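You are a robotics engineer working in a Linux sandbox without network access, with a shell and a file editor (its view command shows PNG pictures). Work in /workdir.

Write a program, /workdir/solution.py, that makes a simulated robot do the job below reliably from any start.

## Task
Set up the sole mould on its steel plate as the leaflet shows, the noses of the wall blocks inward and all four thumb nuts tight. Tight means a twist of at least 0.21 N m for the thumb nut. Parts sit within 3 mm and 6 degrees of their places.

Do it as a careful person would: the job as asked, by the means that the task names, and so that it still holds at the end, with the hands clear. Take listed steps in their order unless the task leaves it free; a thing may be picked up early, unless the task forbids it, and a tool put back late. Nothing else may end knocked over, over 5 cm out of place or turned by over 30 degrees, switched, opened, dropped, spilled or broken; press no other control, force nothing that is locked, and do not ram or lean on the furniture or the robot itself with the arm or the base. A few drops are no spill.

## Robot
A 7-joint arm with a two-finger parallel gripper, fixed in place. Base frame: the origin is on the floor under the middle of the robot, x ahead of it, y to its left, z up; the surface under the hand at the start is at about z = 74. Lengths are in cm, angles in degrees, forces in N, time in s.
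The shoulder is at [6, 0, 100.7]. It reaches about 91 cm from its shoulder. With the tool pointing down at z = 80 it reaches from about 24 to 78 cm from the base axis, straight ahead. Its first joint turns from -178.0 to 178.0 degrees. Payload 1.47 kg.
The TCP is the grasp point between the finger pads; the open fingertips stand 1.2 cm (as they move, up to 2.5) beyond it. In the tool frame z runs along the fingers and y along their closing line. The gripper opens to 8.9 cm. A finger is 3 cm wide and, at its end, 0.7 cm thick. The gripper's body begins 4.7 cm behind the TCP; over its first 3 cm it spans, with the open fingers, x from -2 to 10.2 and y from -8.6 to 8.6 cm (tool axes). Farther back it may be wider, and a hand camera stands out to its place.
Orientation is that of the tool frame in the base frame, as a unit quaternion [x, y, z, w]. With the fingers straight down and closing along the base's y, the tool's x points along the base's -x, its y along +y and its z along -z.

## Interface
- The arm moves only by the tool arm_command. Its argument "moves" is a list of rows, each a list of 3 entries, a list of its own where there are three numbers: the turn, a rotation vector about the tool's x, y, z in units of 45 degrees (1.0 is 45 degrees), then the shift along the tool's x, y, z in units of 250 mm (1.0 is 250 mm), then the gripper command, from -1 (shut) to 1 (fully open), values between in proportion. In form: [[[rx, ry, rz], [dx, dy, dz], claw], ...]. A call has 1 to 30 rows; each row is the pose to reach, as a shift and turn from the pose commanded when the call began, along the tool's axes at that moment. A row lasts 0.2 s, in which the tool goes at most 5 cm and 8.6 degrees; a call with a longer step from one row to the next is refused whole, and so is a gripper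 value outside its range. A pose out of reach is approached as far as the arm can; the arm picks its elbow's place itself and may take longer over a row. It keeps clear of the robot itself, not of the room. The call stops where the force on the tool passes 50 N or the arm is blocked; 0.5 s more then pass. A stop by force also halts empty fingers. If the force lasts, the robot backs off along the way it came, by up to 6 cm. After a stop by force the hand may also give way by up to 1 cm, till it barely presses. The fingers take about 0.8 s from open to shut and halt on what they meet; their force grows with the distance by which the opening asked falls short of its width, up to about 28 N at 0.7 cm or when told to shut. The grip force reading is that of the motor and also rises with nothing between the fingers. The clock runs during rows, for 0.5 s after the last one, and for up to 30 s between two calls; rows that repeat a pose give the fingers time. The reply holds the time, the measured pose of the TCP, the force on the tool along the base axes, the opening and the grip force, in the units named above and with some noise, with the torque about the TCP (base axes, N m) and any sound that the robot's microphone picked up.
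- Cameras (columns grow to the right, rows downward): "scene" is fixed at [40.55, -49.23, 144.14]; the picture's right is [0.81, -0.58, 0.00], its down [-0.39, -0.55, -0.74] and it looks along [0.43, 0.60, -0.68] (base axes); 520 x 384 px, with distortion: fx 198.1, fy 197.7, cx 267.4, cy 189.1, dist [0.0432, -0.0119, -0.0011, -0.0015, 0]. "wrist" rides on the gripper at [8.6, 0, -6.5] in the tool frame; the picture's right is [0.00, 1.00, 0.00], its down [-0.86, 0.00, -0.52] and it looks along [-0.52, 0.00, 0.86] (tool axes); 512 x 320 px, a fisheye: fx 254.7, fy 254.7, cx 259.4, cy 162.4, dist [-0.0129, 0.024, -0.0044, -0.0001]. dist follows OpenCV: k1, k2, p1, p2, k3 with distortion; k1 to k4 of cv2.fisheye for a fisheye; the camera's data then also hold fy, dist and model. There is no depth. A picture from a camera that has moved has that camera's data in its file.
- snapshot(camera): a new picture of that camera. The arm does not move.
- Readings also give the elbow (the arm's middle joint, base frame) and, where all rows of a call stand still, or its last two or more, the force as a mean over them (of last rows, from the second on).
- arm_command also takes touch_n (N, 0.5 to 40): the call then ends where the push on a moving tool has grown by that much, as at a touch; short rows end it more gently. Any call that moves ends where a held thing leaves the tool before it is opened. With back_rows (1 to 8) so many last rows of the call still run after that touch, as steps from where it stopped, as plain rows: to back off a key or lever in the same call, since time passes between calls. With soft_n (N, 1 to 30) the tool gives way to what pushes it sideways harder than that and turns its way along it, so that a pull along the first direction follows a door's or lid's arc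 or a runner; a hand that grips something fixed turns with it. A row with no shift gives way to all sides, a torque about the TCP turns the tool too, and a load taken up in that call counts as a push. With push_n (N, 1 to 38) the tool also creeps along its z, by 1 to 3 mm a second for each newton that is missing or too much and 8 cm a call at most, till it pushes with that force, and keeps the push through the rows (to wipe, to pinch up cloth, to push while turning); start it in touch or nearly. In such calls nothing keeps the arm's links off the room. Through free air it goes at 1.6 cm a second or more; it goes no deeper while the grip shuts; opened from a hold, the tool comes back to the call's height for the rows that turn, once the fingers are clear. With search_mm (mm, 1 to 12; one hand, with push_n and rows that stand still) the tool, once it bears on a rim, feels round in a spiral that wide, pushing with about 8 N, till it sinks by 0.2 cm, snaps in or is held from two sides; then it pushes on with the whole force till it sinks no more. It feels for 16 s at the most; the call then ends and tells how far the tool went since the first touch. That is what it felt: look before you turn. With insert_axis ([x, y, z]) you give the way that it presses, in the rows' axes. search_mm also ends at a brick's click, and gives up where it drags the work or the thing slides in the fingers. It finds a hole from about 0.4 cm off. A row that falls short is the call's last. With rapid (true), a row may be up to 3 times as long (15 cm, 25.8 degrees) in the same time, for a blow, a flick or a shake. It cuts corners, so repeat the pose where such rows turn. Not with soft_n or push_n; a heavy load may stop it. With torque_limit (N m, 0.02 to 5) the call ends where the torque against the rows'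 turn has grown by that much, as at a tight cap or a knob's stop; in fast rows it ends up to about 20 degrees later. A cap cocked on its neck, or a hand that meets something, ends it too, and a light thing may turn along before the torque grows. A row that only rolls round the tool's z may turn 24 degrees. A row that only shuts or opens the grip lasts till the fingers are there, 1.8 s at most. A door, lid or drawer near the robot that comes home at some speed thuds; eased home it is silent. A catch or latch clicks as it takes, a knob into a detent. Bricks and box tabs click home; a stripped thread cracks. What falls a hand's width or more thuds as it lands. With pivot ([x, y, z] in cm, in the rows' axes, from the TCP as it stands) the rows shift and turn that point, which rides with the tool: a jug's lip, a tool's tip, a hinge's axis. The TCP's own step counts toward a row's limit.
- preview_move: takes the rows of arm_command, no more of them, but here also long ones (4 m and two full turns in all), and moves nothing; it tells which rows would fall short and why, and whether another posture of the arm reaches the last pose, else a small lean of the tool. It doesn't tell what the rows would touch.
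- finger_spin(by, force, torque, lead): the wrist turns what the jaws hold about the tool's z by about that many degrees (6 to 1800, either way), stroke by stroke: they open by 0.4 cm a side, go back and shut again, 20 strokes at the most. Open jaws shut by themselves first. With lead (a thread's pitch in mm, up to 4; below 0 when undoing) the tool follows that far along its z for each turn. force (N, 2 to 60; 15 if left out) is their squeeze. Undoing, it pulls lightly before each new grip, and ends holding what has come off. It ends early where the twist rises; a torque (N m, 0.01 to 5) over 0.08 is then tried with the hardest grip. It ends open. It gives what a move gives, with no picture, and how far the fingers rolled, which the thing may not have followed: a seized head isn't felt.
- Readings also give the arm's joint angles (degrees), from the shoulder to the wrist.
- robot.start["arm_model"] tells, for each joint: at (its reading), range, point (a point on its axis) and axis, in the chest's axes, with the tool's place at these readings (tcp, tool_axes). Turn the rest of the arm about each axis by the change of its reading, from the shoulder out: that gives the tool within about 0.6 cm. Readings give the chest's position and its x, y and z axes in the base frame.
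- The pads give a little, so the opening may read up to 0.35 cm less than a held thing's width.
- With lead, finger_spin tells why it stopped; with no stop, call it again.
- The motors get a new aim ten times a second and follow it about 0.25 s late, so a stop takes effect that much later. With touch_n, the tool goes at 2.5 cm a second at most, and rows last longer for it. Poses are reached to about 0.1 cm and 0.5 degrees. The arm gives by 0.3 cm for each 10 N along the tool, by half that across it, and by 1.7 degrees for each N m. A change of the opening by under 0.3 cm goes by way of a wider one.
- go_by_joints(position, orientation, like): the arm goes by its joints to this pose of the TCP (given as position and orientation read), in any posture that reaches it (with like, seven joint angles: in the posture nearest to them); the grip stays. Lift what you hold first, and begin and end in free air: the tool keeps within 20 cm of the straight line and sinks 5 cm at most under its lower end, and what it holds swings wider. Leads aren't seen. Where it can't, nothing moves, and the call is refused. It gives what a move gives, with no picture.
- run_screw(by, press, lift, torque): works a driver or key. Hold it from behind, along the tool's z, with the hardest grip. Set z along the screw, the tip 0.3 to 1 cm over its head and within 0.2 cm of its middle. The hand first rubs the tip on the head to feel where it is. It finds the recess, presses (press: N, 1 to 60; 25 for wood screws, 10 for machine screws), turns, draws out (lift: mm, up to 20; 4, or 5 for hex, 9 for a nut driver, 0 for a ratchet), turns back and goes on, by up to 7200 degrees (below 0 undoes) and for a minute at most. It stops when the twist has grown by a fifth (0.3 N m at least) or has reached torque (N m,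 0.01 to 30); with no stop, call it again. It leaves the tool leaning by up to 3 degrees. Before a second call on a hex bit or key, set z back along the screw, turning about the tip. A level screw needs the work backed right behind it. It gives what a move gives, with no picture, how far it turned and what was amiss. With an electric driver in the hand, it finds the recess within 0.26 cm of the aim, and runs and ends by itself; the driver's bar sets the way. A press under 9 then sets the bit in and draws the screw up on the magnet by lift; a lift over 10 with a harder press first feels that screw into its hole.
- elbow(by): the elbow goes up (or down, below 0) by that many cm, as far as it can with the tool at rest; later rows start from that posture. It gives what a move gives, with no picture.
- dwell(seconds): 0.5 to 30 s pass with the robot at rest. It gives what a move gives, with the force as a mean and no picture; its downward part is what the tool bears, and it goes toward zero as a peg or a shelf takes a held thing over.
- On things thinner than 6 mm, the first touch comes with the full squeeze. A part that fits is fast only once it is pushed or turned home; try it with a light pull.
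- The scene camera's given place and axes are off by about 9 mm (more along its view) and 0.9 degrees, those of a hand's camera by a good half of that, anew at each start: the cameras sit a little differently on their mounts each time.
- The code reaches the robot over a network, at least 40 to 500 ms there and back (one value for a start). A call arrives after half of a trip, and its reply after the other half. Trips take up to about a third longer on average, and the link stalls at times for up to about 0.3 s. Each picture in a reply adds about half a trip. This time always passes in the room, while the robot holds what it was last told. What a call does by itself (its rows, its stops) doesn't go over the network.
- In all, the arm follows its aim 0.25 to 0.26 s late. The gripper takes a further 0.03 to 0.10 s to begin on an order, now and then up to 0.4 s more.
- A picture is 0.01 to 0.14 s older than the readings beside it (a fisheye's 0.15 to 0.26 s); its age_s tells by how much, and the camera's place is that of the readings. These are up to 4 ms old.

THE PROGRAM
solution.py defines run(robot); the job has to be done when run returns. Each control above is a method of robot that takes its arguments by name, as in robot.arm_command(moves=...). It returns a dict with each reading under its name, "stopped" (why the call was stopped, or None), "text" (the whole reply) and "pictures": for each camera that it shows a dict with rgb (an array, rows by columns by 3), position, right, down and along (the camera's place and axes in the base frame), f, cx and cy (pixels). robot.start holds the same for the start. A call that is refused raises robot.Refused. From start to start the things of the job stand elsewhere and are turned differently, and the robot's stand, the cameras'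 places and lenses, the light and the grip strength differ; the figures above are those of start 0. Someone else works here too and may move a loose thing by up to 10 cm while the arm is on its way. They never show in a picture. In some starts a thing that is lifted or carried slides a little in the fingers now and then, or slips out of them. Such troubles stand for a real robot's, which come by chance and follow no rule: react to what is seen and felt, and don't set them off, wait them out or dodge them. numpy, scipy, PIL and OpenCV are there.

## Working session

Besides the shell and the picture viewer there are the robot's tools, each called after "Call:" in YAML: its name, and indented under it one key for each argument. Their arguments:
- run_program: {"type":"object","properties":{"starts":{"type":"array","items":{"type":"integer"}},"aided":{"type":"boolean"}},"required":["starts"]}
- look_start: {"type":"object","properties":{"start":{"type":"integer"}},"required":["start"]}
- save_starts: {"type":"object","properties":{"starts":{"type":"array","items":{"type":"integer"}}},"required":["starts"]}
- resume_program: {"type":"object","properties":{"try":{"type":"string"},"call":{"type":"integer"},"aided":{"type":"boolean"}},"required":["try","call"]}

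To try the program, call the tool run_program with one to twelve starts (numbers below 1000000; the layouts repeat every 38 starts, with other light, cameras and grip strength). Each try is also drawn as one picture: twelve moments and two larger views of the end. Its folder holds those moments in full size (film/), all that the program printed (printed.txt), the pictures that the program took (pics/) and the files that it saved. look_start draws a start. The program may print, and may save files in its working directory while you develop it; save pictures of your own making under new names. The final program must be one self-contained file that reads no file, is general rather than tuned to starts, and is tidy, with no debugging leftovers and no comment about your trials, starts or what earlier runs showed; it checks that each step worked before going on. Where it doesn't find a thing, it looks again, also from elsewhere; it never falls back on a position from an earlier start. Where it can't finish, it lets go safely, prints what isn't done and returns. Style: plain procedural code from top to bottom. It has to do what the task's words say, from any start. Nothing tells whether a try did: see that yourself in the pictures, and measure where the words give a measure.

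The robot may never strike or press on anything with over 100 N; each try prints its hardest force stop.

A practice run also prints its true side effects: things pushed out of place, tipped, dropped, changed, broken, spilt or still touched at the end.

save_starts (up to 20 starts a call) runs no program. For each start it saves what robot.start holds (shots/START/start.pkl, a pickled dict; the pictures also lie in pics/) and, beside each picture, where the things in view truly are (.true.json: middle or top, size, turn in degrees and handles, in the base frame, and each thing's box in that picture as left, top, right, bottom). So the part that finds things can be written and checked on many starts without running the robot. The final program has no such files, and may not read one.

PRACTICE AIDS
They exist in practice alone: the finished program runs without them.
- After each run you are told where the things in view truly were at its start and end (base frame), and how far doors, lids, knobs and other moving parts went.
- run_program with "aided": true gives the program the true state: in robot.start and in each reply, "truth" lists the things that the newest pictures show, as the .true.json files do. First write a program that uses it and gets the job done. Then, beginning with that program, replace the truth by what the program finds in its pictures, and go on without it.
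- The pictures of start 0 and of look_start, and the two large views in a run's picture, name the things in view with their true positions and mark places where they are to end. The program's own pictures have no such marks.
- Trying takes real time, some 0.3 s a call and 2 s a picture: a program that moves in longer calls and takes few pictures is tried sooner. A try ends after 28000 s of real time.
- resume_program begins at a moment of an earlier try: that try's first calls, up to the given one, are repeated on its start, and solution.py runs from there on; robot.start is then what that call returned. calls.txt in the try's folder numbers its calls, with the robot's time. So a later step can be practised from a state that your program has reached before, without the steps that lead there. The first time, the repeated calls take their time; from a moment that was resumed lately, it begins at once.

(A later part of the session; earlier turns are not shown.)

View /workdir/tmp/a.png

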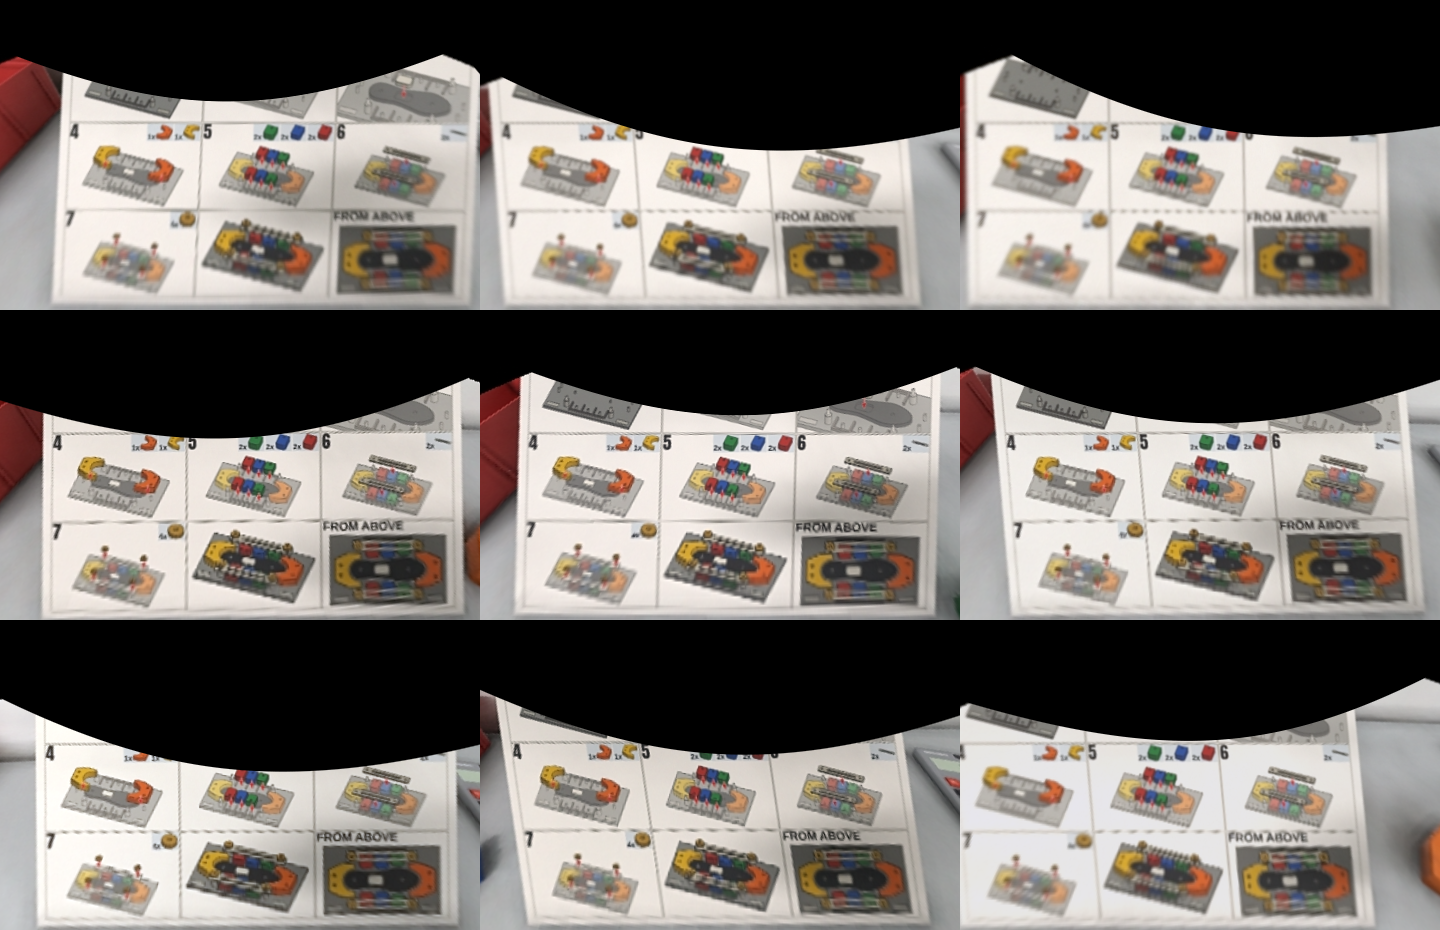

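```bash
cd /workdir && wc -l src/*.py && cat src/1_*.py src/2_*.py
```

```text
  132 src/1_geometry.py
   72 src/2_things.py
  422 src/3_vision.py
  182 src/4_motion.py
  132 src/5_survey.py
  254 src/6_handling.py
   86 src/7_steps.py
 1280 total
"""Set up the sole mould: sole bed, arch pad, heel and toe pads, wall blocks, covers, thumb nuts.

Lengths are in cm and angles in degrees. A pose is a 4 x 4 matrix. The frame of a part
has its origin under the part's middle; that of the plate lies on the plate's top, with
x toward the toe. The dict called job carries the robot and all that is known so far.
"""
from functools import cache
from itertools import product

import cv2
import numpy as np
from numpy.linalg import inv, norm
from scipy.optimize import least_squares
from scipy.spatial import KDTree
from scipy.spatial.transform import Rotation


class GiveUp(Exception):
    """A step cannot be finished."""


class Slipped(Exception):
    """The held part has left the fingers."""


# ---------------------------------------------------------------- poses and outlines

def wrap(angle):
    return (angle + 180) % 360 - 180


def twist(six):
    """The pose with this shift and this rotation vector."""
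    matrix = np.eye(4)
    matrix[:3, :3] = Rotation.from_rotvec(six[3:], degrees=True).as_matrix()
    matrix[:3, 3] = six[:3]
    return matrix


def untwist(matrix):
    return np.r_[matrix[:3, 3], Rotation.from_matrix(matrix[:3, :3]).as_rotvec(degrees=True)]


def pose(x=0, y=0, z=0, yaw=0):
    cos, sin = np.cos(np.radians(yaw)), np.sin(np.radians(yaw))
    return np.array([[cos, -sin, 0, x], [sin, cos, 0, y], [0, 0, 1, z], [0, 0, 0, 1]], float)


def apply(matrix, points):
    return np.asarray(points, float) @ matrix[:3, :3].T + matrix[:3, 3]


def turned_about(point, rotation):
    return pose(*point) @ twist([0, 0, 0, *rotation]) @ inv(pose(*point))


def yaw_of(matrix):
    return np.degrees(np.arctan2(matrix[1, 0], matrix[0, 0]))


def tilt_of(matrix):
    return np.degrees(np.arccos(min(1, abs(matrix[2, 2]))))


def ring(x, y, radius, count=20):
    angle = np.arange(count) * 2 * np.pi / count
    return np.c_[x + radius * np.cos(angle), y + radius * np.sin(angle)]


def box(x0, x1, y0, y1):
    (x0, x1), (y0, y1) = sorted((x0, x1)), sorted((y0, y1))
    return np.array([(x0, y0), (x1, y0), (x1, y1), (x0, y1)], float)


def rounded(x, half_x, half_y, radius):
    corners = []
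    for quarter, (side_x, side_y) in enumerate([(1, 1), (-1, 1), (-1, -1), (1, -1)]):
        angle = np.radians(90 * quarter + np.linspace(2, 88, 5))
        corners.append(np.c_[x + side_x * (half_x - radius) + radius * np.cos(angle),
                             side_y * (half_y - radius) + radius * np.sin(angle)])
    return np.vstack(corners)


def mirrored(half):
    """The counter-clockwise outline made of this half and its mirror image in the x axis."""
    half = np.array(half, float)
    whole = np.vstack([half, half[half[:, 1] != 0][::-1] * [1, -1]])
    return whole if cv2.contourArea(whole.astype(np.float32), True) > 0 else whole[::-1]


def corners_of(low, high):
    return np.array([(x, y, z) for x in (low[0], high[0]) for y in (low[1], high[1]) for z in (low[2], high[2])])


TOP, FOOT, UPRIGHT, ON_TOP, UNDER = range(5)
RELIEF_CELL = 0.04


def solid(prisms, holes=(), pockets=(), bevel=0.0, step=0.2):
    """Points on the edges, and a height map, of upright prisms (outline, low, high) with holes and pockets."""
    height = max(high for _, _, high in prisms)
    prisms = [(outline, low + bevel, high - 0.7 * bevel) for outline, low, high in prisms]
    loops = [(outline, low, high, [(TOP, high), (FOOT, low)] if high > low else [(ON_TOP, high)], 0.15 * bevel)
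             for outline, low, high in prisms]
    loops += [(hole[::-1], 0, 0, [(ON_TOP, height), (UNDER, 0)], 0) for hole in holes]
    loops += [(pocket[::-1], 0, 0, [(ON_TOP, height)], 0) for pocket in pockets]
    rows = []
    for outline, low, high, levels, inset in loops:
        sides = np.roll(outline, -1, 0) - outline
        along = sides / norm(sides, axis=1, keepdims=True)
        outward = along[:, ::-1] * [1, -1]
        for i, corner in enumerate(outline):
            count = max(1, round(norm(sides[i]) / step))
            for share in (np.arange(count) + 0.5) / count:
                point = corner + share * sides[i] - inset * outward[i]
                rows += [[*point, z, *along[i], 0, *outward[i], *outward[i], high - low, sort] for sort, z in levels]
            for z in np.arange(low + step, high - step / 2, step):
                rows.append([*corner, z, 0, 0, 1, *outward[i], *outward[i - 1], high - low, UPRIGHT])
    rows = np.array(rows)
    extent = np.abs(rows[:, :2]).max(0) + 0.5
    relief = np.zeros((2 * extent[::-1] / RELIEF_CELL).astype(int), np.float32)
    for outline, _, high in sorted(prisms, key=lambda prism: prism[2]):
        cv2.fillPoly(relief, [np.round((outline + extent) / RELIEF_CELL).astype(np.int32)], float(high))
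    face = relief.copy()
    for hollow in [*holes, *pockets]:
        cv2.fillPoly(face, [np.round((hollow + extent) / RELIEF_CELL).astype(np.int32)], 0)
    return dict(points=rows[:, :3], along=rows[:, 3:6], outward=rows[:, 6:8], outward_before=rows[:, 8:10],
                wall=rows[:, 10], sort=rows[:, 11], height=height, extent=extent, outline=prisms[0][0],
                radius=norm(rows[:, :2], axis=1).max(), relief=cv2.erode(relief, np.ones((5, 5))),
                face=np.argwhere(face[::3, ::3] > 0)[:, ::-1] * 3 * RELIEF_CELL - extent)


# ---------------------------------------------------------------- the things of the job

BENCH_Z = 74.0
PLATE_THICKNESS = 1.4
PLATE_HALF = np.array([17.0, 10.0])
SURVEY_SPOTS = [(-44, -18), (-44, 12), (-24, 10), (-18, -18), (0, 12), (8, -18), (26, 12), (46, 10), (40, -18)]
POSTS = [(x, y) for y in (7.0, -7.0) for x in (-8.8, 8.8)]
LABELS = [box(-16.1, -11.5, -9.1, -7.5), box(11.5, 16.1, -9.1, -7.5)]
RIBS = [box(x - 0.22, x + 0.22, 5.24 * side, 9.1 * side) for x in (-6.9, -2.3, 2.3, 6.9) for side in (1, -1)]
RIBS += [box(-7.12, 7.12, 8.87 * side, 9.39 * side) for side in (1, -1)]
PINS = [(x, y * side, height) for side in (1, -1) for x, y, height in
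        [(-13.9, 1.4, 2.0), (13.9, 2.1, 2.0), (-4.6, 7.6, 1.4), (0, 7.6, 1.4), (4.6, 7.6, 1.4)]]
PINS += [(-8, 0, 0.8), (6, 0, 0.8)]
PLATE = solid([(label, 0, 0) for label in LABELS] + [(rib, 0, 0.8) for rib in RIBS]
              + [(ring(x, y, 0.39, 12), 0, height) for x, y, height in PINS]
              + [(ring(x, y, 0.9), 0, 2.75) for x, y in POSTS]
              + [(ring(x, y, 0.37, 12), 2.75, 4.75) for x, y in POSTS], step=0.25)

SOLE = mirrored([(-11.05, 0), (-10.9, 0.85), (-10.5, 1.6), (-10, 2.15), (-9, 2.73), (-8, 2.9), (-7, 2.88),
                 (-6, 2.8), (-5, 2.68), (-4, 2.55), (-3, 2.48), (-2, 2.52), (-1, 2.65), (0, 2.83), (1, 3.05),
                 (2, 3.27), (3, 3.5), (4, 3.7), (5, 3.73), (6, 3.6), (7, 3.38), (8, 3.03), (9, 2.55),
                 (10, 1.85), (10.6, 1.15), (10.95, 0.5), (11.05, 0)]) - [0.09, 0]
HEEL = mirrored([(-3.83, 3.13), (-0.05, 4.86), (3.8, 4.86), (3.8, 3.36), (2.9, 3.2), (2.0, 2.83), (1.25, 2.25),
                 (0.68, 1.5), (0.38, 0.75), (0.28, 0)])
TOE = mirrored([(3.83, 3.13), (0.05, 4.86), (-3.8, 4.86), (-3.8, 3.28), (-2.9, 3.0), (-2.0, 2.52), (-1.25, 1.9),
                (-0.68, 1.2), (-0.36, 0.55), (-0.26, 0)])


def wall_block(length, hue, x):
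    """A wall block with its nose toward -x."""
    half = length / 2
    outline = mirrored([(half, 1.99), (0.6 - half, 1.99), (-half, 1.2)])
    return dict(shape=solid([(outline, 0, 2.8)], [ring(half - 1.15, 0, 0.46)], bevel=0.15), hue=hue, period=360,
                grips=[(0, 0, 90), (0.3, 0, 0)], tips=1.55, entry=1.75,
                places=[pose(x, side * (8.75 - half), 0, side * 90) for side in (1, -1)])


def pad(outline, hue, side, hole_y):
    """A pad that is hollow toward the middle of the plate; it can be gripped by its back, a horn or a shoulder."""
    grips = [(side * 1.5, 0, 90), (side * -3.4, 4, 0), (side * -3.4, -4, 0),
             (side * -0.9, 3.8, side * -32), (side * -0.9, -3.8, side * 32)]
    holes = [ring(side * 2.1, y, 0.46) for y in (hole_y, -hole_y)]
    return dict(shape=solid([(outline, 0, 2.8)], holes, bevel=0.15), hue=hue, period=360,
                grips=grips, tips=1.55, entry=2.35, places=[pose(side * 11.8)])


# The kinds of part, in the order of the leaflet.
# period: the turn after which a part looks the same (0: round). lies_at: the heights over the bench at which it is sought.
# grips: (x, y, yaw), closing along their own y; the first one suits the plate. tips: fingertips over the part's foot.
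# entry: the height over its place at which it meets pins or rims. rests_at: the height to which it then sinks.
KINDS = {
    'sole bed': dict(shape=solid([(SOLE, 0, 1.3)], [ring(-8, 0, 0.46), ring(6, 0, 0.46)],
                                 [rounded(-1.8, 2.27, 1.47, 0.8)], bevel=0.05),
                     shade='dark', period=360, grips=[(-2.7, 0, 0), (-8, 0, 0), (1, 0, 0)], tips=0.3, entry=1.15,
                     places=[pose()]),
    'arch pad': dict(shape=solid([(rounded(0, 2.2, 1.4, 0.7), 0, 1.4)], bevel=0.22), shade='white', period=180,
                     grips=[(0, 0, 0), (0, 0, 90)], tips=0.85, entry=0.8, places=[pose(-1.8, 0, 0.5)]),
    'heel pad': pad(HEEL, 46, -1, 1.4),
    'toe pad': pad(TOE, 22, 1, 2.1),
    'red wall block': wall_block(5.3, 1, -4.6),
    'blue wall block': wall_block(5.4, 222, 0),
    'green wall block': wall_block(4.6, 132, 4.6),
    'slotted cover': dict(shape=solid([(rounded(0, 10.39, 1.59, 0.4), 0, 0.8)],
                                      [ring(-8.8, 0, 0.46), ring(8.8, 0, 0.46), rounded(0, 6.6, 0.49, 0.47)], bevel=0.08),
                          shade='steel', period=180, lies_at=[1.0, 0], grips=[(0, 0, 0), (4, 0, 0), (-4, 0, 0)], tips=0.2,
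                          entry=2.0, places=[pose(0, y, 2.8) for y in (7, -7)]),
    'thumb nut': dict(shape=solid([(ring(0, 0, 1.35, 36), 0.45, 1.5)], [ring(0, 0, 0.42)], bevel=0.06), hue=42, period=0,
                      grips=[(0, 0, yaw) for yaw in range(0, 180, 15)], tips=0.42, entry=1.2, rests_at=0.7,
                      places=[pose(x, y, 3.6) for x, y in POSTS]),
}
```

```bash
cd /workdir && cat src/3_*.py
```

```text
# ---------------------------------------------------------------- seeing

CAMERA_IN_TOOL = pose(8.63, 0, -6.49, 90) @ twist([0, 0, 0, -31.12, 0, 0])


def tip_length(gap):
    """How far the fingertips stand beyond the TCP at this opening."""
    return np.sqrt(5.5 ** 2 - (gap / 2 - 0.9) ** 2) - 2.97


def hand_boxes(gap):
    """Fingers, knuckles, body and camera as boxes: lowest and highest x, |y| and z in the tool frame."""
    inner, tip = gap / 2, tip_length(gap)
    return np.array([[(-1.5, inner, tip - 4), (1.5, inner + 0.85, tip)],
                     [(-1.5, inner, tip - 4), (1.5, inner + 1.25, tip - 1.4)],
                     [(-2, inner, tip - 6), (2, inner + 2.2, tip - 3.7)],
                     [(-1.7, inner + 1, tip - 6), (1.7, inner + 4.5, tip - 4.6)],
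                     [(-3, 0, -25), (3, 8.6, -4.7)],
                     [(0, 0, -14), (11, 3.5, -4.7)]])


def sample(image, x, y):
    rows = len(x)
    if rows == 0:
        return np.zeros(x.shape + image.shape[2:])
    values = cv2.remap(image, np.float32(x).reshape(rows, -1), np.float32(y).reshape(rows, -1), cv2.INTER_LINEAR)
    return values.reshape(x.shape + image.shape[2:])


def project(view, points):
    lens = view['lens']
    local = apply(inv(view['camera']), points)
    radius = np.hypot(local[..., 0], local[..., 1]) + 1e-9
    angle = np.arctan2(radius, local[..., 2])
    scale = angle * np.polyval([*lens['dist'][::-1], 1], np.minimum(angle, 1.5) ** 2) / radius
    return np.stack([lens['cx'] + lens['f'] * scale * local[..., 0],
                     lens['cy'] + lens['fy'] * scale * local[..., 1]], -1)


def sight_lines(lens, pixels):
    """Unit vectors, in the camera's axes, through these pixels."""
    plane = (pixels - [lens['cx'], lens['cy']]) / [lens['f'], lens['fy']]
    radius = angle = norm(plane, axis=1) + 1e-9
    for _ in range(8):
        angle = radius / np.polyval([*lens['dist'][::-1], 1], angle ** 2)
    return np.c_[plane * (np.sin(angle) / radius)[:, None], np.cos(angle)]


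def make_view(picture, gap, mount):
    """A picture of the hand camera, balanced to grey, with its poses and a mask of what the fingers leave clear."""
    given = np.eye(4)
    axes = np.array([picture['right'], picture['down'], picture['along']]).T
    given[:3, :3], given[:3, 3] = Rotation.from_matrix(axes).as_matrix(), picture['position']
    image = picture['rgb'].astype(np.float32)
    greyish = image[(image.min(2) > 0.75 * image.max(2)) & (image.min(2) > 60)]
    if len(greyish) > 1000:
        image *= 150 / np.median(greyish, axis=0)
    view = dict(given=given, camera=given @ mount, tool=given @ inv(CAMERA_IN_TOOL), lens=picture, image=image)
    clear = np.zeros(image.shape[:2], np.uint8)
    cv2.circle(clear, (round(picture['cx']), round(picture['cy'])), round(1.07 * picture['f']), 1, -1)
    for side in (1, -1):
        for low, high in hand_boxes(gap)[:4]:
            corners = apply(view['tool'], corners_of(low, high) * [1, side, 1])
            cv2.fillConvexPoly(clear, cv2.convexHull(np.int32(project(view, corners))), 0)
    view['clear'] = cv2.erode(clear, np.ones((7, 7)), borderValue=0).astype(np.float32)
    return view


def facing_edges(shape, eye, chosen):
    """Which of the chosen edge points face this place (or these places), given in the shape's frame."""
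    sort, toward = shape['sort'][chosen], eye[..., None, :] - shape['points'][chosen]
    facing = (toward[..., :2] * shape['outward'][chosen]).sum(-1)
    facing_before = (toward[..., :2] * shape['outward_before'][chosen]).sum(-1)
    broad = 255 * shape['wall'][chosen] * facing / (toward ** 2).sum(-1) > 3.5
    near_side = np.isin(sort, (TOP, ON_TOP)) == (toward[..., 2] > 0)
    return np.select([sort == UPRIGHT, sort >= ON_TOP, near_side],
                     [facing * facing_before < 0, near_side, (facing <= 0) | broad], facing > 0)


def visible_edges(shape, eye):
    """The edge points that face this place and are not hidden by the shape itself."""
    chosen = np.flatnonzero(facing_edges(shape, eye, slice(None)))
    if eye[2] < shape['height'] + 3:
        return chosen
    points = shape['points'][chosen]
    toward = eye - points
    shares = np.outer((shape['height'] - points[:, 2]) / toward[:, 2], np.linspace(0, 1, int(10 * shape['height'])))
    rays = points[:, None] + toward[:, None] * shares[..., None]
    cells = (rays[..., :2] + shape['extent']) / RELIEF_CELL
    return chosen[(sample(shape['relief'], cells[..., 0], cells[..., 1]) < rays[..., 2] + 0.05).all(1)]


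def seek_edges(view, points, along, reach):
    """For each point the nearest strong edge within reach pixels: its pixel, its normal and its contrast."""
    pixels = project(view, points)
    tangent = project(view, points + 0.01 * along) - pixels
    tangent /= norm(tangent, axis=1, keepdims=True) + 1e-12
    normal = tangent[:, ::-1] * [1, -1]
    offsets = np.arange(-reach - 1, reach + 1.01, 0.25)
    grid = (pixels[:, None, None] + normal[:, None, None] * offsets[:, None, None]
            + tangent[:, None, None] * np.array([-1.2, -0.4, 0.4, 1.2])[:, None])
    profile = sample(view['image'], grid[..., 0], grid[..., 1]).mean(2)
    slope, offsets = norm(profile[:, 6:] - profile[:, :-6], axis=2), offsets[3:-3]
    middle = slope[:, 1:-1]
    merit = ((middle >= slope[:, :-2]) & (middle > slope[:, 2:])) * np.sqrt(middle)
    best = (merit * np.exp(-0.5 * (offsets[1:-1] / reach) ** 2)).argmax(1) + 1
    before, peak, after = (slope[np.arange(len(best)), best + k] for k in (-1, 0, 1))
    found = (merit.max(1) > 0) & (peak > 9)
    shift = offsets[best] + 0.125 * (before - after) / np.minimum(before - 2 * peak + after, -1e-6)
    return pixels + normal * (shift * found)[:, None], normal, peak * found


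def fit(views, shape, start, slack, pivot=None, reaches=(4, 3, 2, 1.5), top_only=False):
    """Move a shape till its edges lie on those in the views; gives its pose and the share of edge points that do.

    slack tells how far it may shift and turn in the axes of pivot, reaches how far off an edge is sought in each round.
    """
    pivot = start if pivot is None else pivot
    units = np.diag(slack)[np.flatnonzero(slack)]

    def moved(values):
        return pivot @ twist(values @ units) @ inv(pivot) @ start

    def misses(values):
        placed = moved(values)
        return np.concatenate([((project(view, apply(placed, points)) - pixels) * normal).sum(1)
                               for view, points, pixels, normal, _ in matches])

    values = np.zeros(len(units))
    for reach in reaches:
        placed, matches = moved(values), []
        for view in views:
            chosen = visible_edges(shape, apply(inv(placed), view['camera'][:3, 3]))
            chosen = chosen[np.isin(shape['sort'][chosen], (TOP, ON_TOP)) | (not top_only)]
            chosen = chosen[sample(view['clear'], *project(view, apply(placed, shape['points'][chosen])).T) > 0.5]
            if len(chosen) > 0:
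                points, along = shape['points'][chosen], shape['along'][chosen] @ placed[:3, :3].T
                matches.append((view, points, *seek_edges(view, apply(placed, points), along, reach)))
        if sum(len(match[1]) for match in matches) < 20:
            return start, 0.0
        contrast = np.concatenate([match[4] for match in matches])
        miss = misses(values)
        slopes = np.array([misses(values + 1e-3 * unit) - miss for unit in np.eye(len(units))]).T / 1e-3
        step = np.zeros(len(units))
        for spread in reach * np.array([1, 0.6, 0.35, 0.35, 0.35, 0.35, 0.35, 0.35]):
            weight = np.minimum(contrast / 40, 1) / (1 + ((miss + slopes @ step) / spread) ** 2) ** 2
            step = -np.linalg.solve(slopes.T @ (slopes * weight[:, None]) + np.eye(len(units)),
                                    slopes.T @ (weight * miss) + values)
        values += step
    return moved(values), np.mean((contrast > 0) & (np.abs(misses(values)) < 0.9))


def from_above(views, frame, half, cell):
    """The xy plane of frame, out to half, as the views show it, and a mask of where they do."""
    x, y = np.meshgrid(*(np.arange(-h, h + cell / 2, cell) for h in half))
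    points = apply(frame, np.stack([x, y, 0 * x], -1))
    image, best = np.full(x.shape + (3,), 150, np.float32), np.zeros(x.shape)
    for view in views:
        u, v = np.moveaxis(project(view, points), -1, 0)
        toward = view['camera'][:3, 3] - points
        merit = (sample(view['clear'], u, v) > 0.5) * toward[..., 2] / norm(toward, axis=2) ** 3
        merit[toward[..., 2] < 0.45 * norm(toward, axis=2)] = 0
        image[merit > best] = sample(view['image'], u, v)[merit > best]
        best = np.maximum(best, merit)
    return image, best > 0


def ramp(values, low, high):
    return np.clip((values - low) / (high - low), 0, 1).astype(np.float32)


def likeness(image, kind, cell):
    """How much each pixel of a picture from above looks like the top of this kind, from 0 to 1."""
    hue, saturation, value = cv2.split(cv2.cvtColor(image, cv2.COLOR_RGB2HSV))
    if 'hue' in kind:
        tolerance = 14 if kind['hue'] < 90 else 35
        tinted = ramp(np.abs(wrap(hue - kind['hue'])), 1.5 * tolerance, 0.7 * tolerance) * ramp(saturation, 0.15, 0.35)
        return np.maximum(tinted, 0.9 * ramp(value, 180, 205) * ramp(saturation, 0.5, 0.4)) if kind['period'] == 0 else tinted
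    grey = ramp(saturation, 0.45, 0.3)
    if kind['shade'] == 'dark':
        return grey * ramp(value, 115, 90)
    if kind['shade'] == 'steel':
        return grey * ramp(value, 45, 65)
    around = cv2.medianBlur(np.uint8(np.clip(value * 0.7, 1, 255)), 2 * int(4.5 / cell) + 1) / 0.7
    return grey * ramp(value / around, 1.04, 1.16)


def correlate(image, points, weights, yaw, cell):
    """At each pixel, the weighted mean of the image over these points, turned by yaw and moved there."""
    cells = np.round(points @ pose(yaw=yaw)[:2, :2].T / cell).astype(int)
    half = np.abs(cells).max(0)
    kernel = np.zeros(2 * half[::-1] + 1, np.float32)
    np.add.at(kernel, tuple((cells + half).T[::-1]), weights / len(points))
    return cv2.filter2D(image, -1, kernel, borderType=cv2.BORDER_CONSTANT)


def best_places(score_at, yaws, frame, half, cell, apart, count):
    """The highest peaks of score_at(yaw), at least apart from each other, as (pose, score)."""
    best, best_yaw = score_at(yaws[0]), yaws[0]
    for yaw in yaws[1:]:
        score = score_at(yaw)
        best, best_yaw = np.maximum(best, score), np.where(score > best, yaw, best_yaw)
    best_yaw = np.broadcast_to(best_yaw, best.shape)
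    places = []
    for _ in range(count):
        row, column = np.unravel_index(best.argmax(), best.shape)
        places.append((frame @ pose(column * cell - half[0], row * cell - half[1], 0, best_yaw[row, column]),
                       best[row, column]))
        cv2.circle(best, (int(column), int(row)), int(apart / cell), -1.0, -1)
    return places


def find_plate(view, yaws):
    """The plate's pose by its dark ribs and white labels, and how well they match."""
    frame, half, cell = pose(*view['camera'][:2, 3], BENCH_Z + PLATE_THICKNESS + 0.3), (45, 45), 0.25
    image, seen = from_above([view], frame, half, cell)
    grey = np.log(cv2.GaussianBlur(image.mean(2), (0, 0), 0.6) + 10)
    seen = cv2.erode(np.uint8(seen), np.ones((9, 9)))
    dark = ramp(cv2.morphologyEx(grey, cv2.MORPH_BLACKHAT, np.ones((9, 9))), 0.1, 0.5) * seen
    light = ramp(cv2.morphologyEx(grey, cv2.MORPH_TOPHAT, np.ones((13, 13))), 0.1, 0.4) * seen
    dark, light = (cv2.GaussianBlur(layer, (0, 0), 0.8) for layer in (dark, light))
    ribs, labels, bare = (solid([(outline, 0, 1) for outline in outlines])['face']
                          for outlines in (RIBS, LABELS, [box(-12, 12, 1.5, 4), box(-12, 12, -4, -1.5)]))

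    def score_at(yaw):
        return (correlate(dark, ribs, 1, yaw, cell) - correlate(dark + light, bare, 1, yaw, cell)
                + 0.4 * correlate(light, labels, 1, yaw, cell))

    placed, score = best_places(score_at, yaws, frame, half, cell, 10, 1)[0]
    return pose(z=-0.3) @ placed, score


def edge_directions(image, known, blur):
    """The doubled direction of the picture's gradient as two layers, of length about 1 on an edge."""
    smooth = cv2.GaussianBlur(image, (0, 0), 0.7)
    across, down = cv2.Sobel(smooth, -1, 1, 0) / 8, cv2.Sobel(smooth, -1, 0, 1) / 8
    direction = ((across + 1j * down) ** 2).sum(2) / ((across ** 2 + down ** 2).sum(2) + 40) * known
    return [cv2.GaussianBlur(np.float32(part), (0, 0), blur) for part in (direction.real, direction.imag)]


def guess_upright(views, kind, frame, half, count):
    """Poses and scores at which a kind's top shows best, standing on the xy plane of frame within half of its origin."""
    shape = kind['shape']
    cell = np.clip(max(shape['radius'] / 22, max(half) / 150), 0.12, 0.25)
    wider = np.add(half, shape['radius'] + 0.5)
    image, seen = from_above(views, frame @ pose(z=shape['height']), wider, cell)
    like = likeness(image, kind, cell) * seen
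    real, imaginary = edge_directions(image, cv2.erode(np.uint8(seen), np.ones((7, 7))), 0.6)
    rim = np.isin(shape['sort'], (TOP, ON_TOP))
    rim_points, rim_direction = shape['points'][rim, :2], (shape['outward'][rim] @ [1, 1j]) ** 2
    x, y = np.meshgrid(*(np.arange(-h, h + cell / 2, cell) for h in wider))
    allowed = np.float32((np.abs(x) <= half[0]) & (np.abs(y) <= half[1]))

    def score_at(yaw):
        weights = rim_direction * np.exp(2j * np.radians(yaw))
        edges = (correlate(real, rim_points, weights.real, yaw, cell)
                 + correlate(imaginary, rim_points, weights.imag, yaw, cell))
        return edges * correlate(like, shape['face'], 1, yaw, cell) * allowed

    yaws = np.arange(0, max(kind['period'], 1), min(8, np.degrees(2.5 * cell / shape['radius'])))
    return best_places(score_at, yaws, frame, wider, cell, max(2.5, 0.35 * shape['radius']), count)


def find_upright(views, name, frame, half, count):
    """Parts of this name that stand on the xy plane of frame within half of its origin."""
    kind, found = KINDS[name], []
    for guess, score in guess_upright(views, kind, frame, half, count):
        if score > 0.35:
            fits = [fit(views, kind['shape'], guess @ pose(yaw=yaw), [1, 1, 0, 0, 0, 10 * bool(kind['period'])])
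                    for yaw in ((0, 90, 180, 270) if 'block' in name else (0,))]
            placed, support = max(fits, key=lambda result: result[1])
            found.append(dict(name=name, pose=placed, support=support, score=score, failed=[]))
    return found


def match_poses(views, layers, shape, poses):
    """For many poses at once, how well the shape's edges and colour agree with the views."""
    chosen = np.arange(0, len(shape['points']), len(shape['points']) // 90 | 1)
    inside = np.pad(shape['face'][::len(shape['face']) // 20], ((0, 0), (0, 1)), constant_values=0.6 * shape['height'])
    turns, shifts = poses[:, :3, :3].transpose(0, 2, 1), poses[:, None, :3, 3]
    points, along = shape['points'][chosen] @ turns + shifts, shape['along'][chosen] @ turns
    edges, edge_count, colour, colour_count = np.zeros((4, len(poses)))
    for view, layer in zip(views, layers):
        pixels = project(view, points)
        tangent = (project(view, points + 0.02 * along) - pixels) @ [1, 1j]
        tangent = (tangent / (np.abs(tangent) + 1e-9)) ** 2
        found = sample(layer, pixels[..., 0], pixels[..., 1])
        shows = found[..., 3] * facing_edges(shape, ((view['camera'][:3, 3] - shifts) @ poses[:, :3, :3])[:, 0], chosen)
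        edges -= (shows * (found[..., 0] * tangent.real + found[..., 1] * tangent.imag)).sum(1)
        edge_count += shows.sum(1)
        found = sample(layer, *np.moveaxis(project(view, inside @ turns + shifts), -1, 0))
        colour += (found[..., 2] * found[..., 3]).sum(1)
        colour_count += found[..., 3].sum(1)
    return (0.15 + edges / (edge_count + 15)) * colour / (colour_count + 5)


def jittered(poses, middle, shift, angle, random):
    """The poses, each turned about this point of its own and shifted at random."""
    changes = np.tile(np.eye(4), (len(poses), 1, 1))
    changes[:, :3, :3] = Rotation.from_rotvec(random.normal(0, angle, (len(poses), 3)), degrees=True).as_matrix()
    changes[:, :3, 3] = middle - changes[:, :3, :3] @ middle + random.normal(0, shift, (len(poses), 3))
    return poses @ changes


def find_anyhow(views, name, spot, half, others):
    """The part of this name, if any, that lies in whatever way near a spot on the bench and is none of the others."""
    kind, random = KINDS[name], np.random.default_rng(0)
    shape = kind['shape']
    middle = np.array([0, 0, shape['height'] / 2])
    taken = np.array([apply(other['pose'], middle) for other in others if other['name'] == name] + [SHOULDER])

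    def unclaimed(poses):
        return KDTree(taken).query(poses[:, :3, :3] @ middle + poses[:, :3, 3])[0] > 1.3

    seeds = np.array([guess for view in views[:3] for z in (0, 1.6, 3.2, 4.8)
                      for guess, _ in guess_upright([view], kind, pose(*spot) @ pose(z=z), half, 2 + len(taken))])
    poses = np.concatenate([seeds, jittered(np.repeat(seeds, 30, 0), middle, 0.4, 40 / shape['radius'], random)]
                           + [jittered(np.repeat(seeds, 120, 0), middle, 0.5, 90, random)] * int(shape['radius'] < 4))
    for blur, keep, spreads in [(2.5, 80, (0.4, 0.3, 0.2)), (1.2, 30, (0.15, 0.1, 0.06))]:
        layers = [np.dstack([*edge_directions(view['image'], view['clear'], blur),
                             cv2.GaussianBlur(likeness(view['image'], kind, 0.11), (0, 0), blur), view['clear']])
                  for view in views]
        poses = poses[np.argsort(-match_poses(views, layers, shape, poses) * unclaimed(poses))[:keep]]
        for spread in spreads:
            trials = jittered(np.repeat(poses, 30, 0), middle, spread, 60 * spread / shape['radius'], random)
            trials[::30] = poses
            scores = (match_poses(views, layers, shape, trials) * unclaimed(trials)).reshape(-1, 30)
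            poses = trials[30 * np.arange(len(poses)) + scores.argmax(1)]
    starts = list(poses[np.argsort(-scores.max(1))[:8]])
    starts = starts[:4] + [starts[0] @ turned_about(middle, turn) for turn in [(0, 0, 180), (0, 0, 90), (0, 0, -90), (180, 0, 0)]]
    fits = [fit(views, shape, start, [0.5, 0.5, 0.5, 10, 10, 10 * bool(kind['period'])]) for start in starts]
    poses, support = (np.array(column) for column in zip(*fits))
    scores = match_poses(views, layers, shape, poses) * unclaimed(poses)
    best = int(np.argmax(scores * support * np.where(poses[:, 2, 2] < -0.3, 0.85, 1)))
    print('   ANYHOW', name, untwist(poses[best]).round(1), 'tilt', round(tilt_of(poses[best])), [(round(float(s), 2), round(float(f[1]), 2)) for s, f in zip(scores, fits)], best)  #D
    if scores[best] < 0.3 or support[best] < 0.5:
        return []
    over = 180 if poses[best, 2, 2] < 0 and name not in ('sole bed', 'thumb nut') else 0
    return [dict(name=name, pose=poses[best] @ turned_about(middle, (over, 0, 0)), support=support[best],
                 score=scores[best], failed=[])]


def match_features(views):
    """For each two views, their given camera poses and the sight lines to the features that both show."""
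    sift = cv2.SIFT_create(900, contrastThreshold=0.02)
    features = []
    for view in views:
        grey = cv2.cvtColor(view['lens']['rgb'], cv2.COLOR_RGB2GRAY)
        grey, clear = (cv2.resize(layer, None, fx=2, fy=2, interpolation=cv2.INTER_CUBIC)
                       for layer in (grey, np.uint8(view['clear'])))
        points, descriptors = sift.detectAndCompute(grey, clear)
        if len(points) > 20:
            pixels = np.array([point.pt for point in points]) / 2 - 0.375
            features.append((view['given'], sight_lines(view['lens'], pixels), descriptors))
    pairs = []
    for i, (given_a, lines_a, descriptors_a) in enumerate(features):
        for given_b, lines_b, descriptors_b in features[:i]:
            good = [best for best, second in cv2.BFMatcher().knnMatch(descriptors_a, descriptors_b, k=2)
                    if best.distance < 0.65 * second.distance]
            if len(good) >= 5 and norm((given_a - given_b)[:3, 3]) > 4:
                pairs.append((given_a, lines_a[[match.queryIdx for match in good]],
                              given_b, lines_b[[match.trainIdx for match in good]]))
    return pairs


def calibrate_mount(pairs):
    """How the camera truly sits on the hand: so that the sight lines to features seen twice meet."""
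    def misses(six):
        pixels = [np.asarray(six) * 0.5]
        for given_a, lines_a, given_b, lines_b in pairs:
            a, b = given_a @ twist(six), given_b @ twist(six)
            base = (b - a)[:3, 3]
            normal_a, normal_b = np.cross(base, lines_a @ a[:3, :3].T), np.cross(base, lines_b @ b[:3, :3].T)
            pixels.append(255 * (normal_a * (lines_b @ b[:3, :3].T)).sum(1)
                          / np.sqrt((normal_a ** 2 + normal_b ** 2).sum(1) + 1e-9))
        return np.concatenate(pixels)

    six = np.zeros(6)
    for spread in (4, 1.5, 0.4):
        six = least_squares(misses, six, loss='cauchy', f_scale=spread, xtol=1e-4).x
    return twist(six)


def triangulate(pairs, mount):
    """The places of the features whose sight lines meet."""
    places = []
    for given_a, lines_a, given_b, lines_b in pairs:
        a, b = given_a @ mount, given_b @ mount
        lines_a, lines_b, base = lines_a @ a[:3, :3].T, lines_b @ b[:3, :3].T, (b - a)[:3, 3]
        normal = np.cross(lines_a, lines_b)
        sine = norm(normal, axis=1) + 1e-9
        depth = (np.cross(base, lines_b) * normal).sum(1) / sine ** 2
        good = (np.abs(normal @ base) < 0.1 * sine) & (sine > 0.12) & (depth > 10)
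        places.append((a[:3, 3] + lines_a * depth[:, None])[good])
    return np.vstack(places)


def leaflet_points(features, frame):
    """Points all over the leaning leaflet, from the printed features that stand high behind the plate."""
    local = apply(inv(frame), features)
    high = np.unique(np.round(local[(local[:, 2] > 2) & (local[:, 1] > 12) & (np.abs(local[:, 0]) < 35)], 0), axis=0)
    high = high[KDTree(high).query_ball_point(high, 4, return_length=True) >= 5] if len(high) else high
    if len(high) < 20:
        return np.zeros((0, 3))
    plane = least_squares(lambda p: p[0] + high[:, ::2] @ p[1:] - high[:, 1], [np.median(high[:, 1]), 0, 0], loss='cauchy')
    x = high[np.abs(plane.fun) < 1, 0]
    grid = np.mgrid[x.min() - 3:x.max() + 3.5:1.0, 0:27:1.0].reshape(2, -1).T
    return apply(frame, np.c_[grid[:, 0], plane.x[0] + grid @ plane.x[1:], grid[:, 1]])


def bin_points(views, frame):
    """Points that look red in all views that show them: the bin."""
    grid = apply(frame, np.mgrid[-70:70:1.5, -10:50:1.5, 3.5:13:1.5].reshape(3, -1).T)
    seen, red = np.zeros((2, len(grid)))
    for view in views:
        u, v = project(view, grid).T
        clear = sample(view['clear'], u, v) > 0.5
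        seen += clear
        red += clear * sample(likeness(view['image'], KINDS['red wall block'], 1), u, v)
    return grid[(seen >= 2) & (red > 0.75 * seen)]
```

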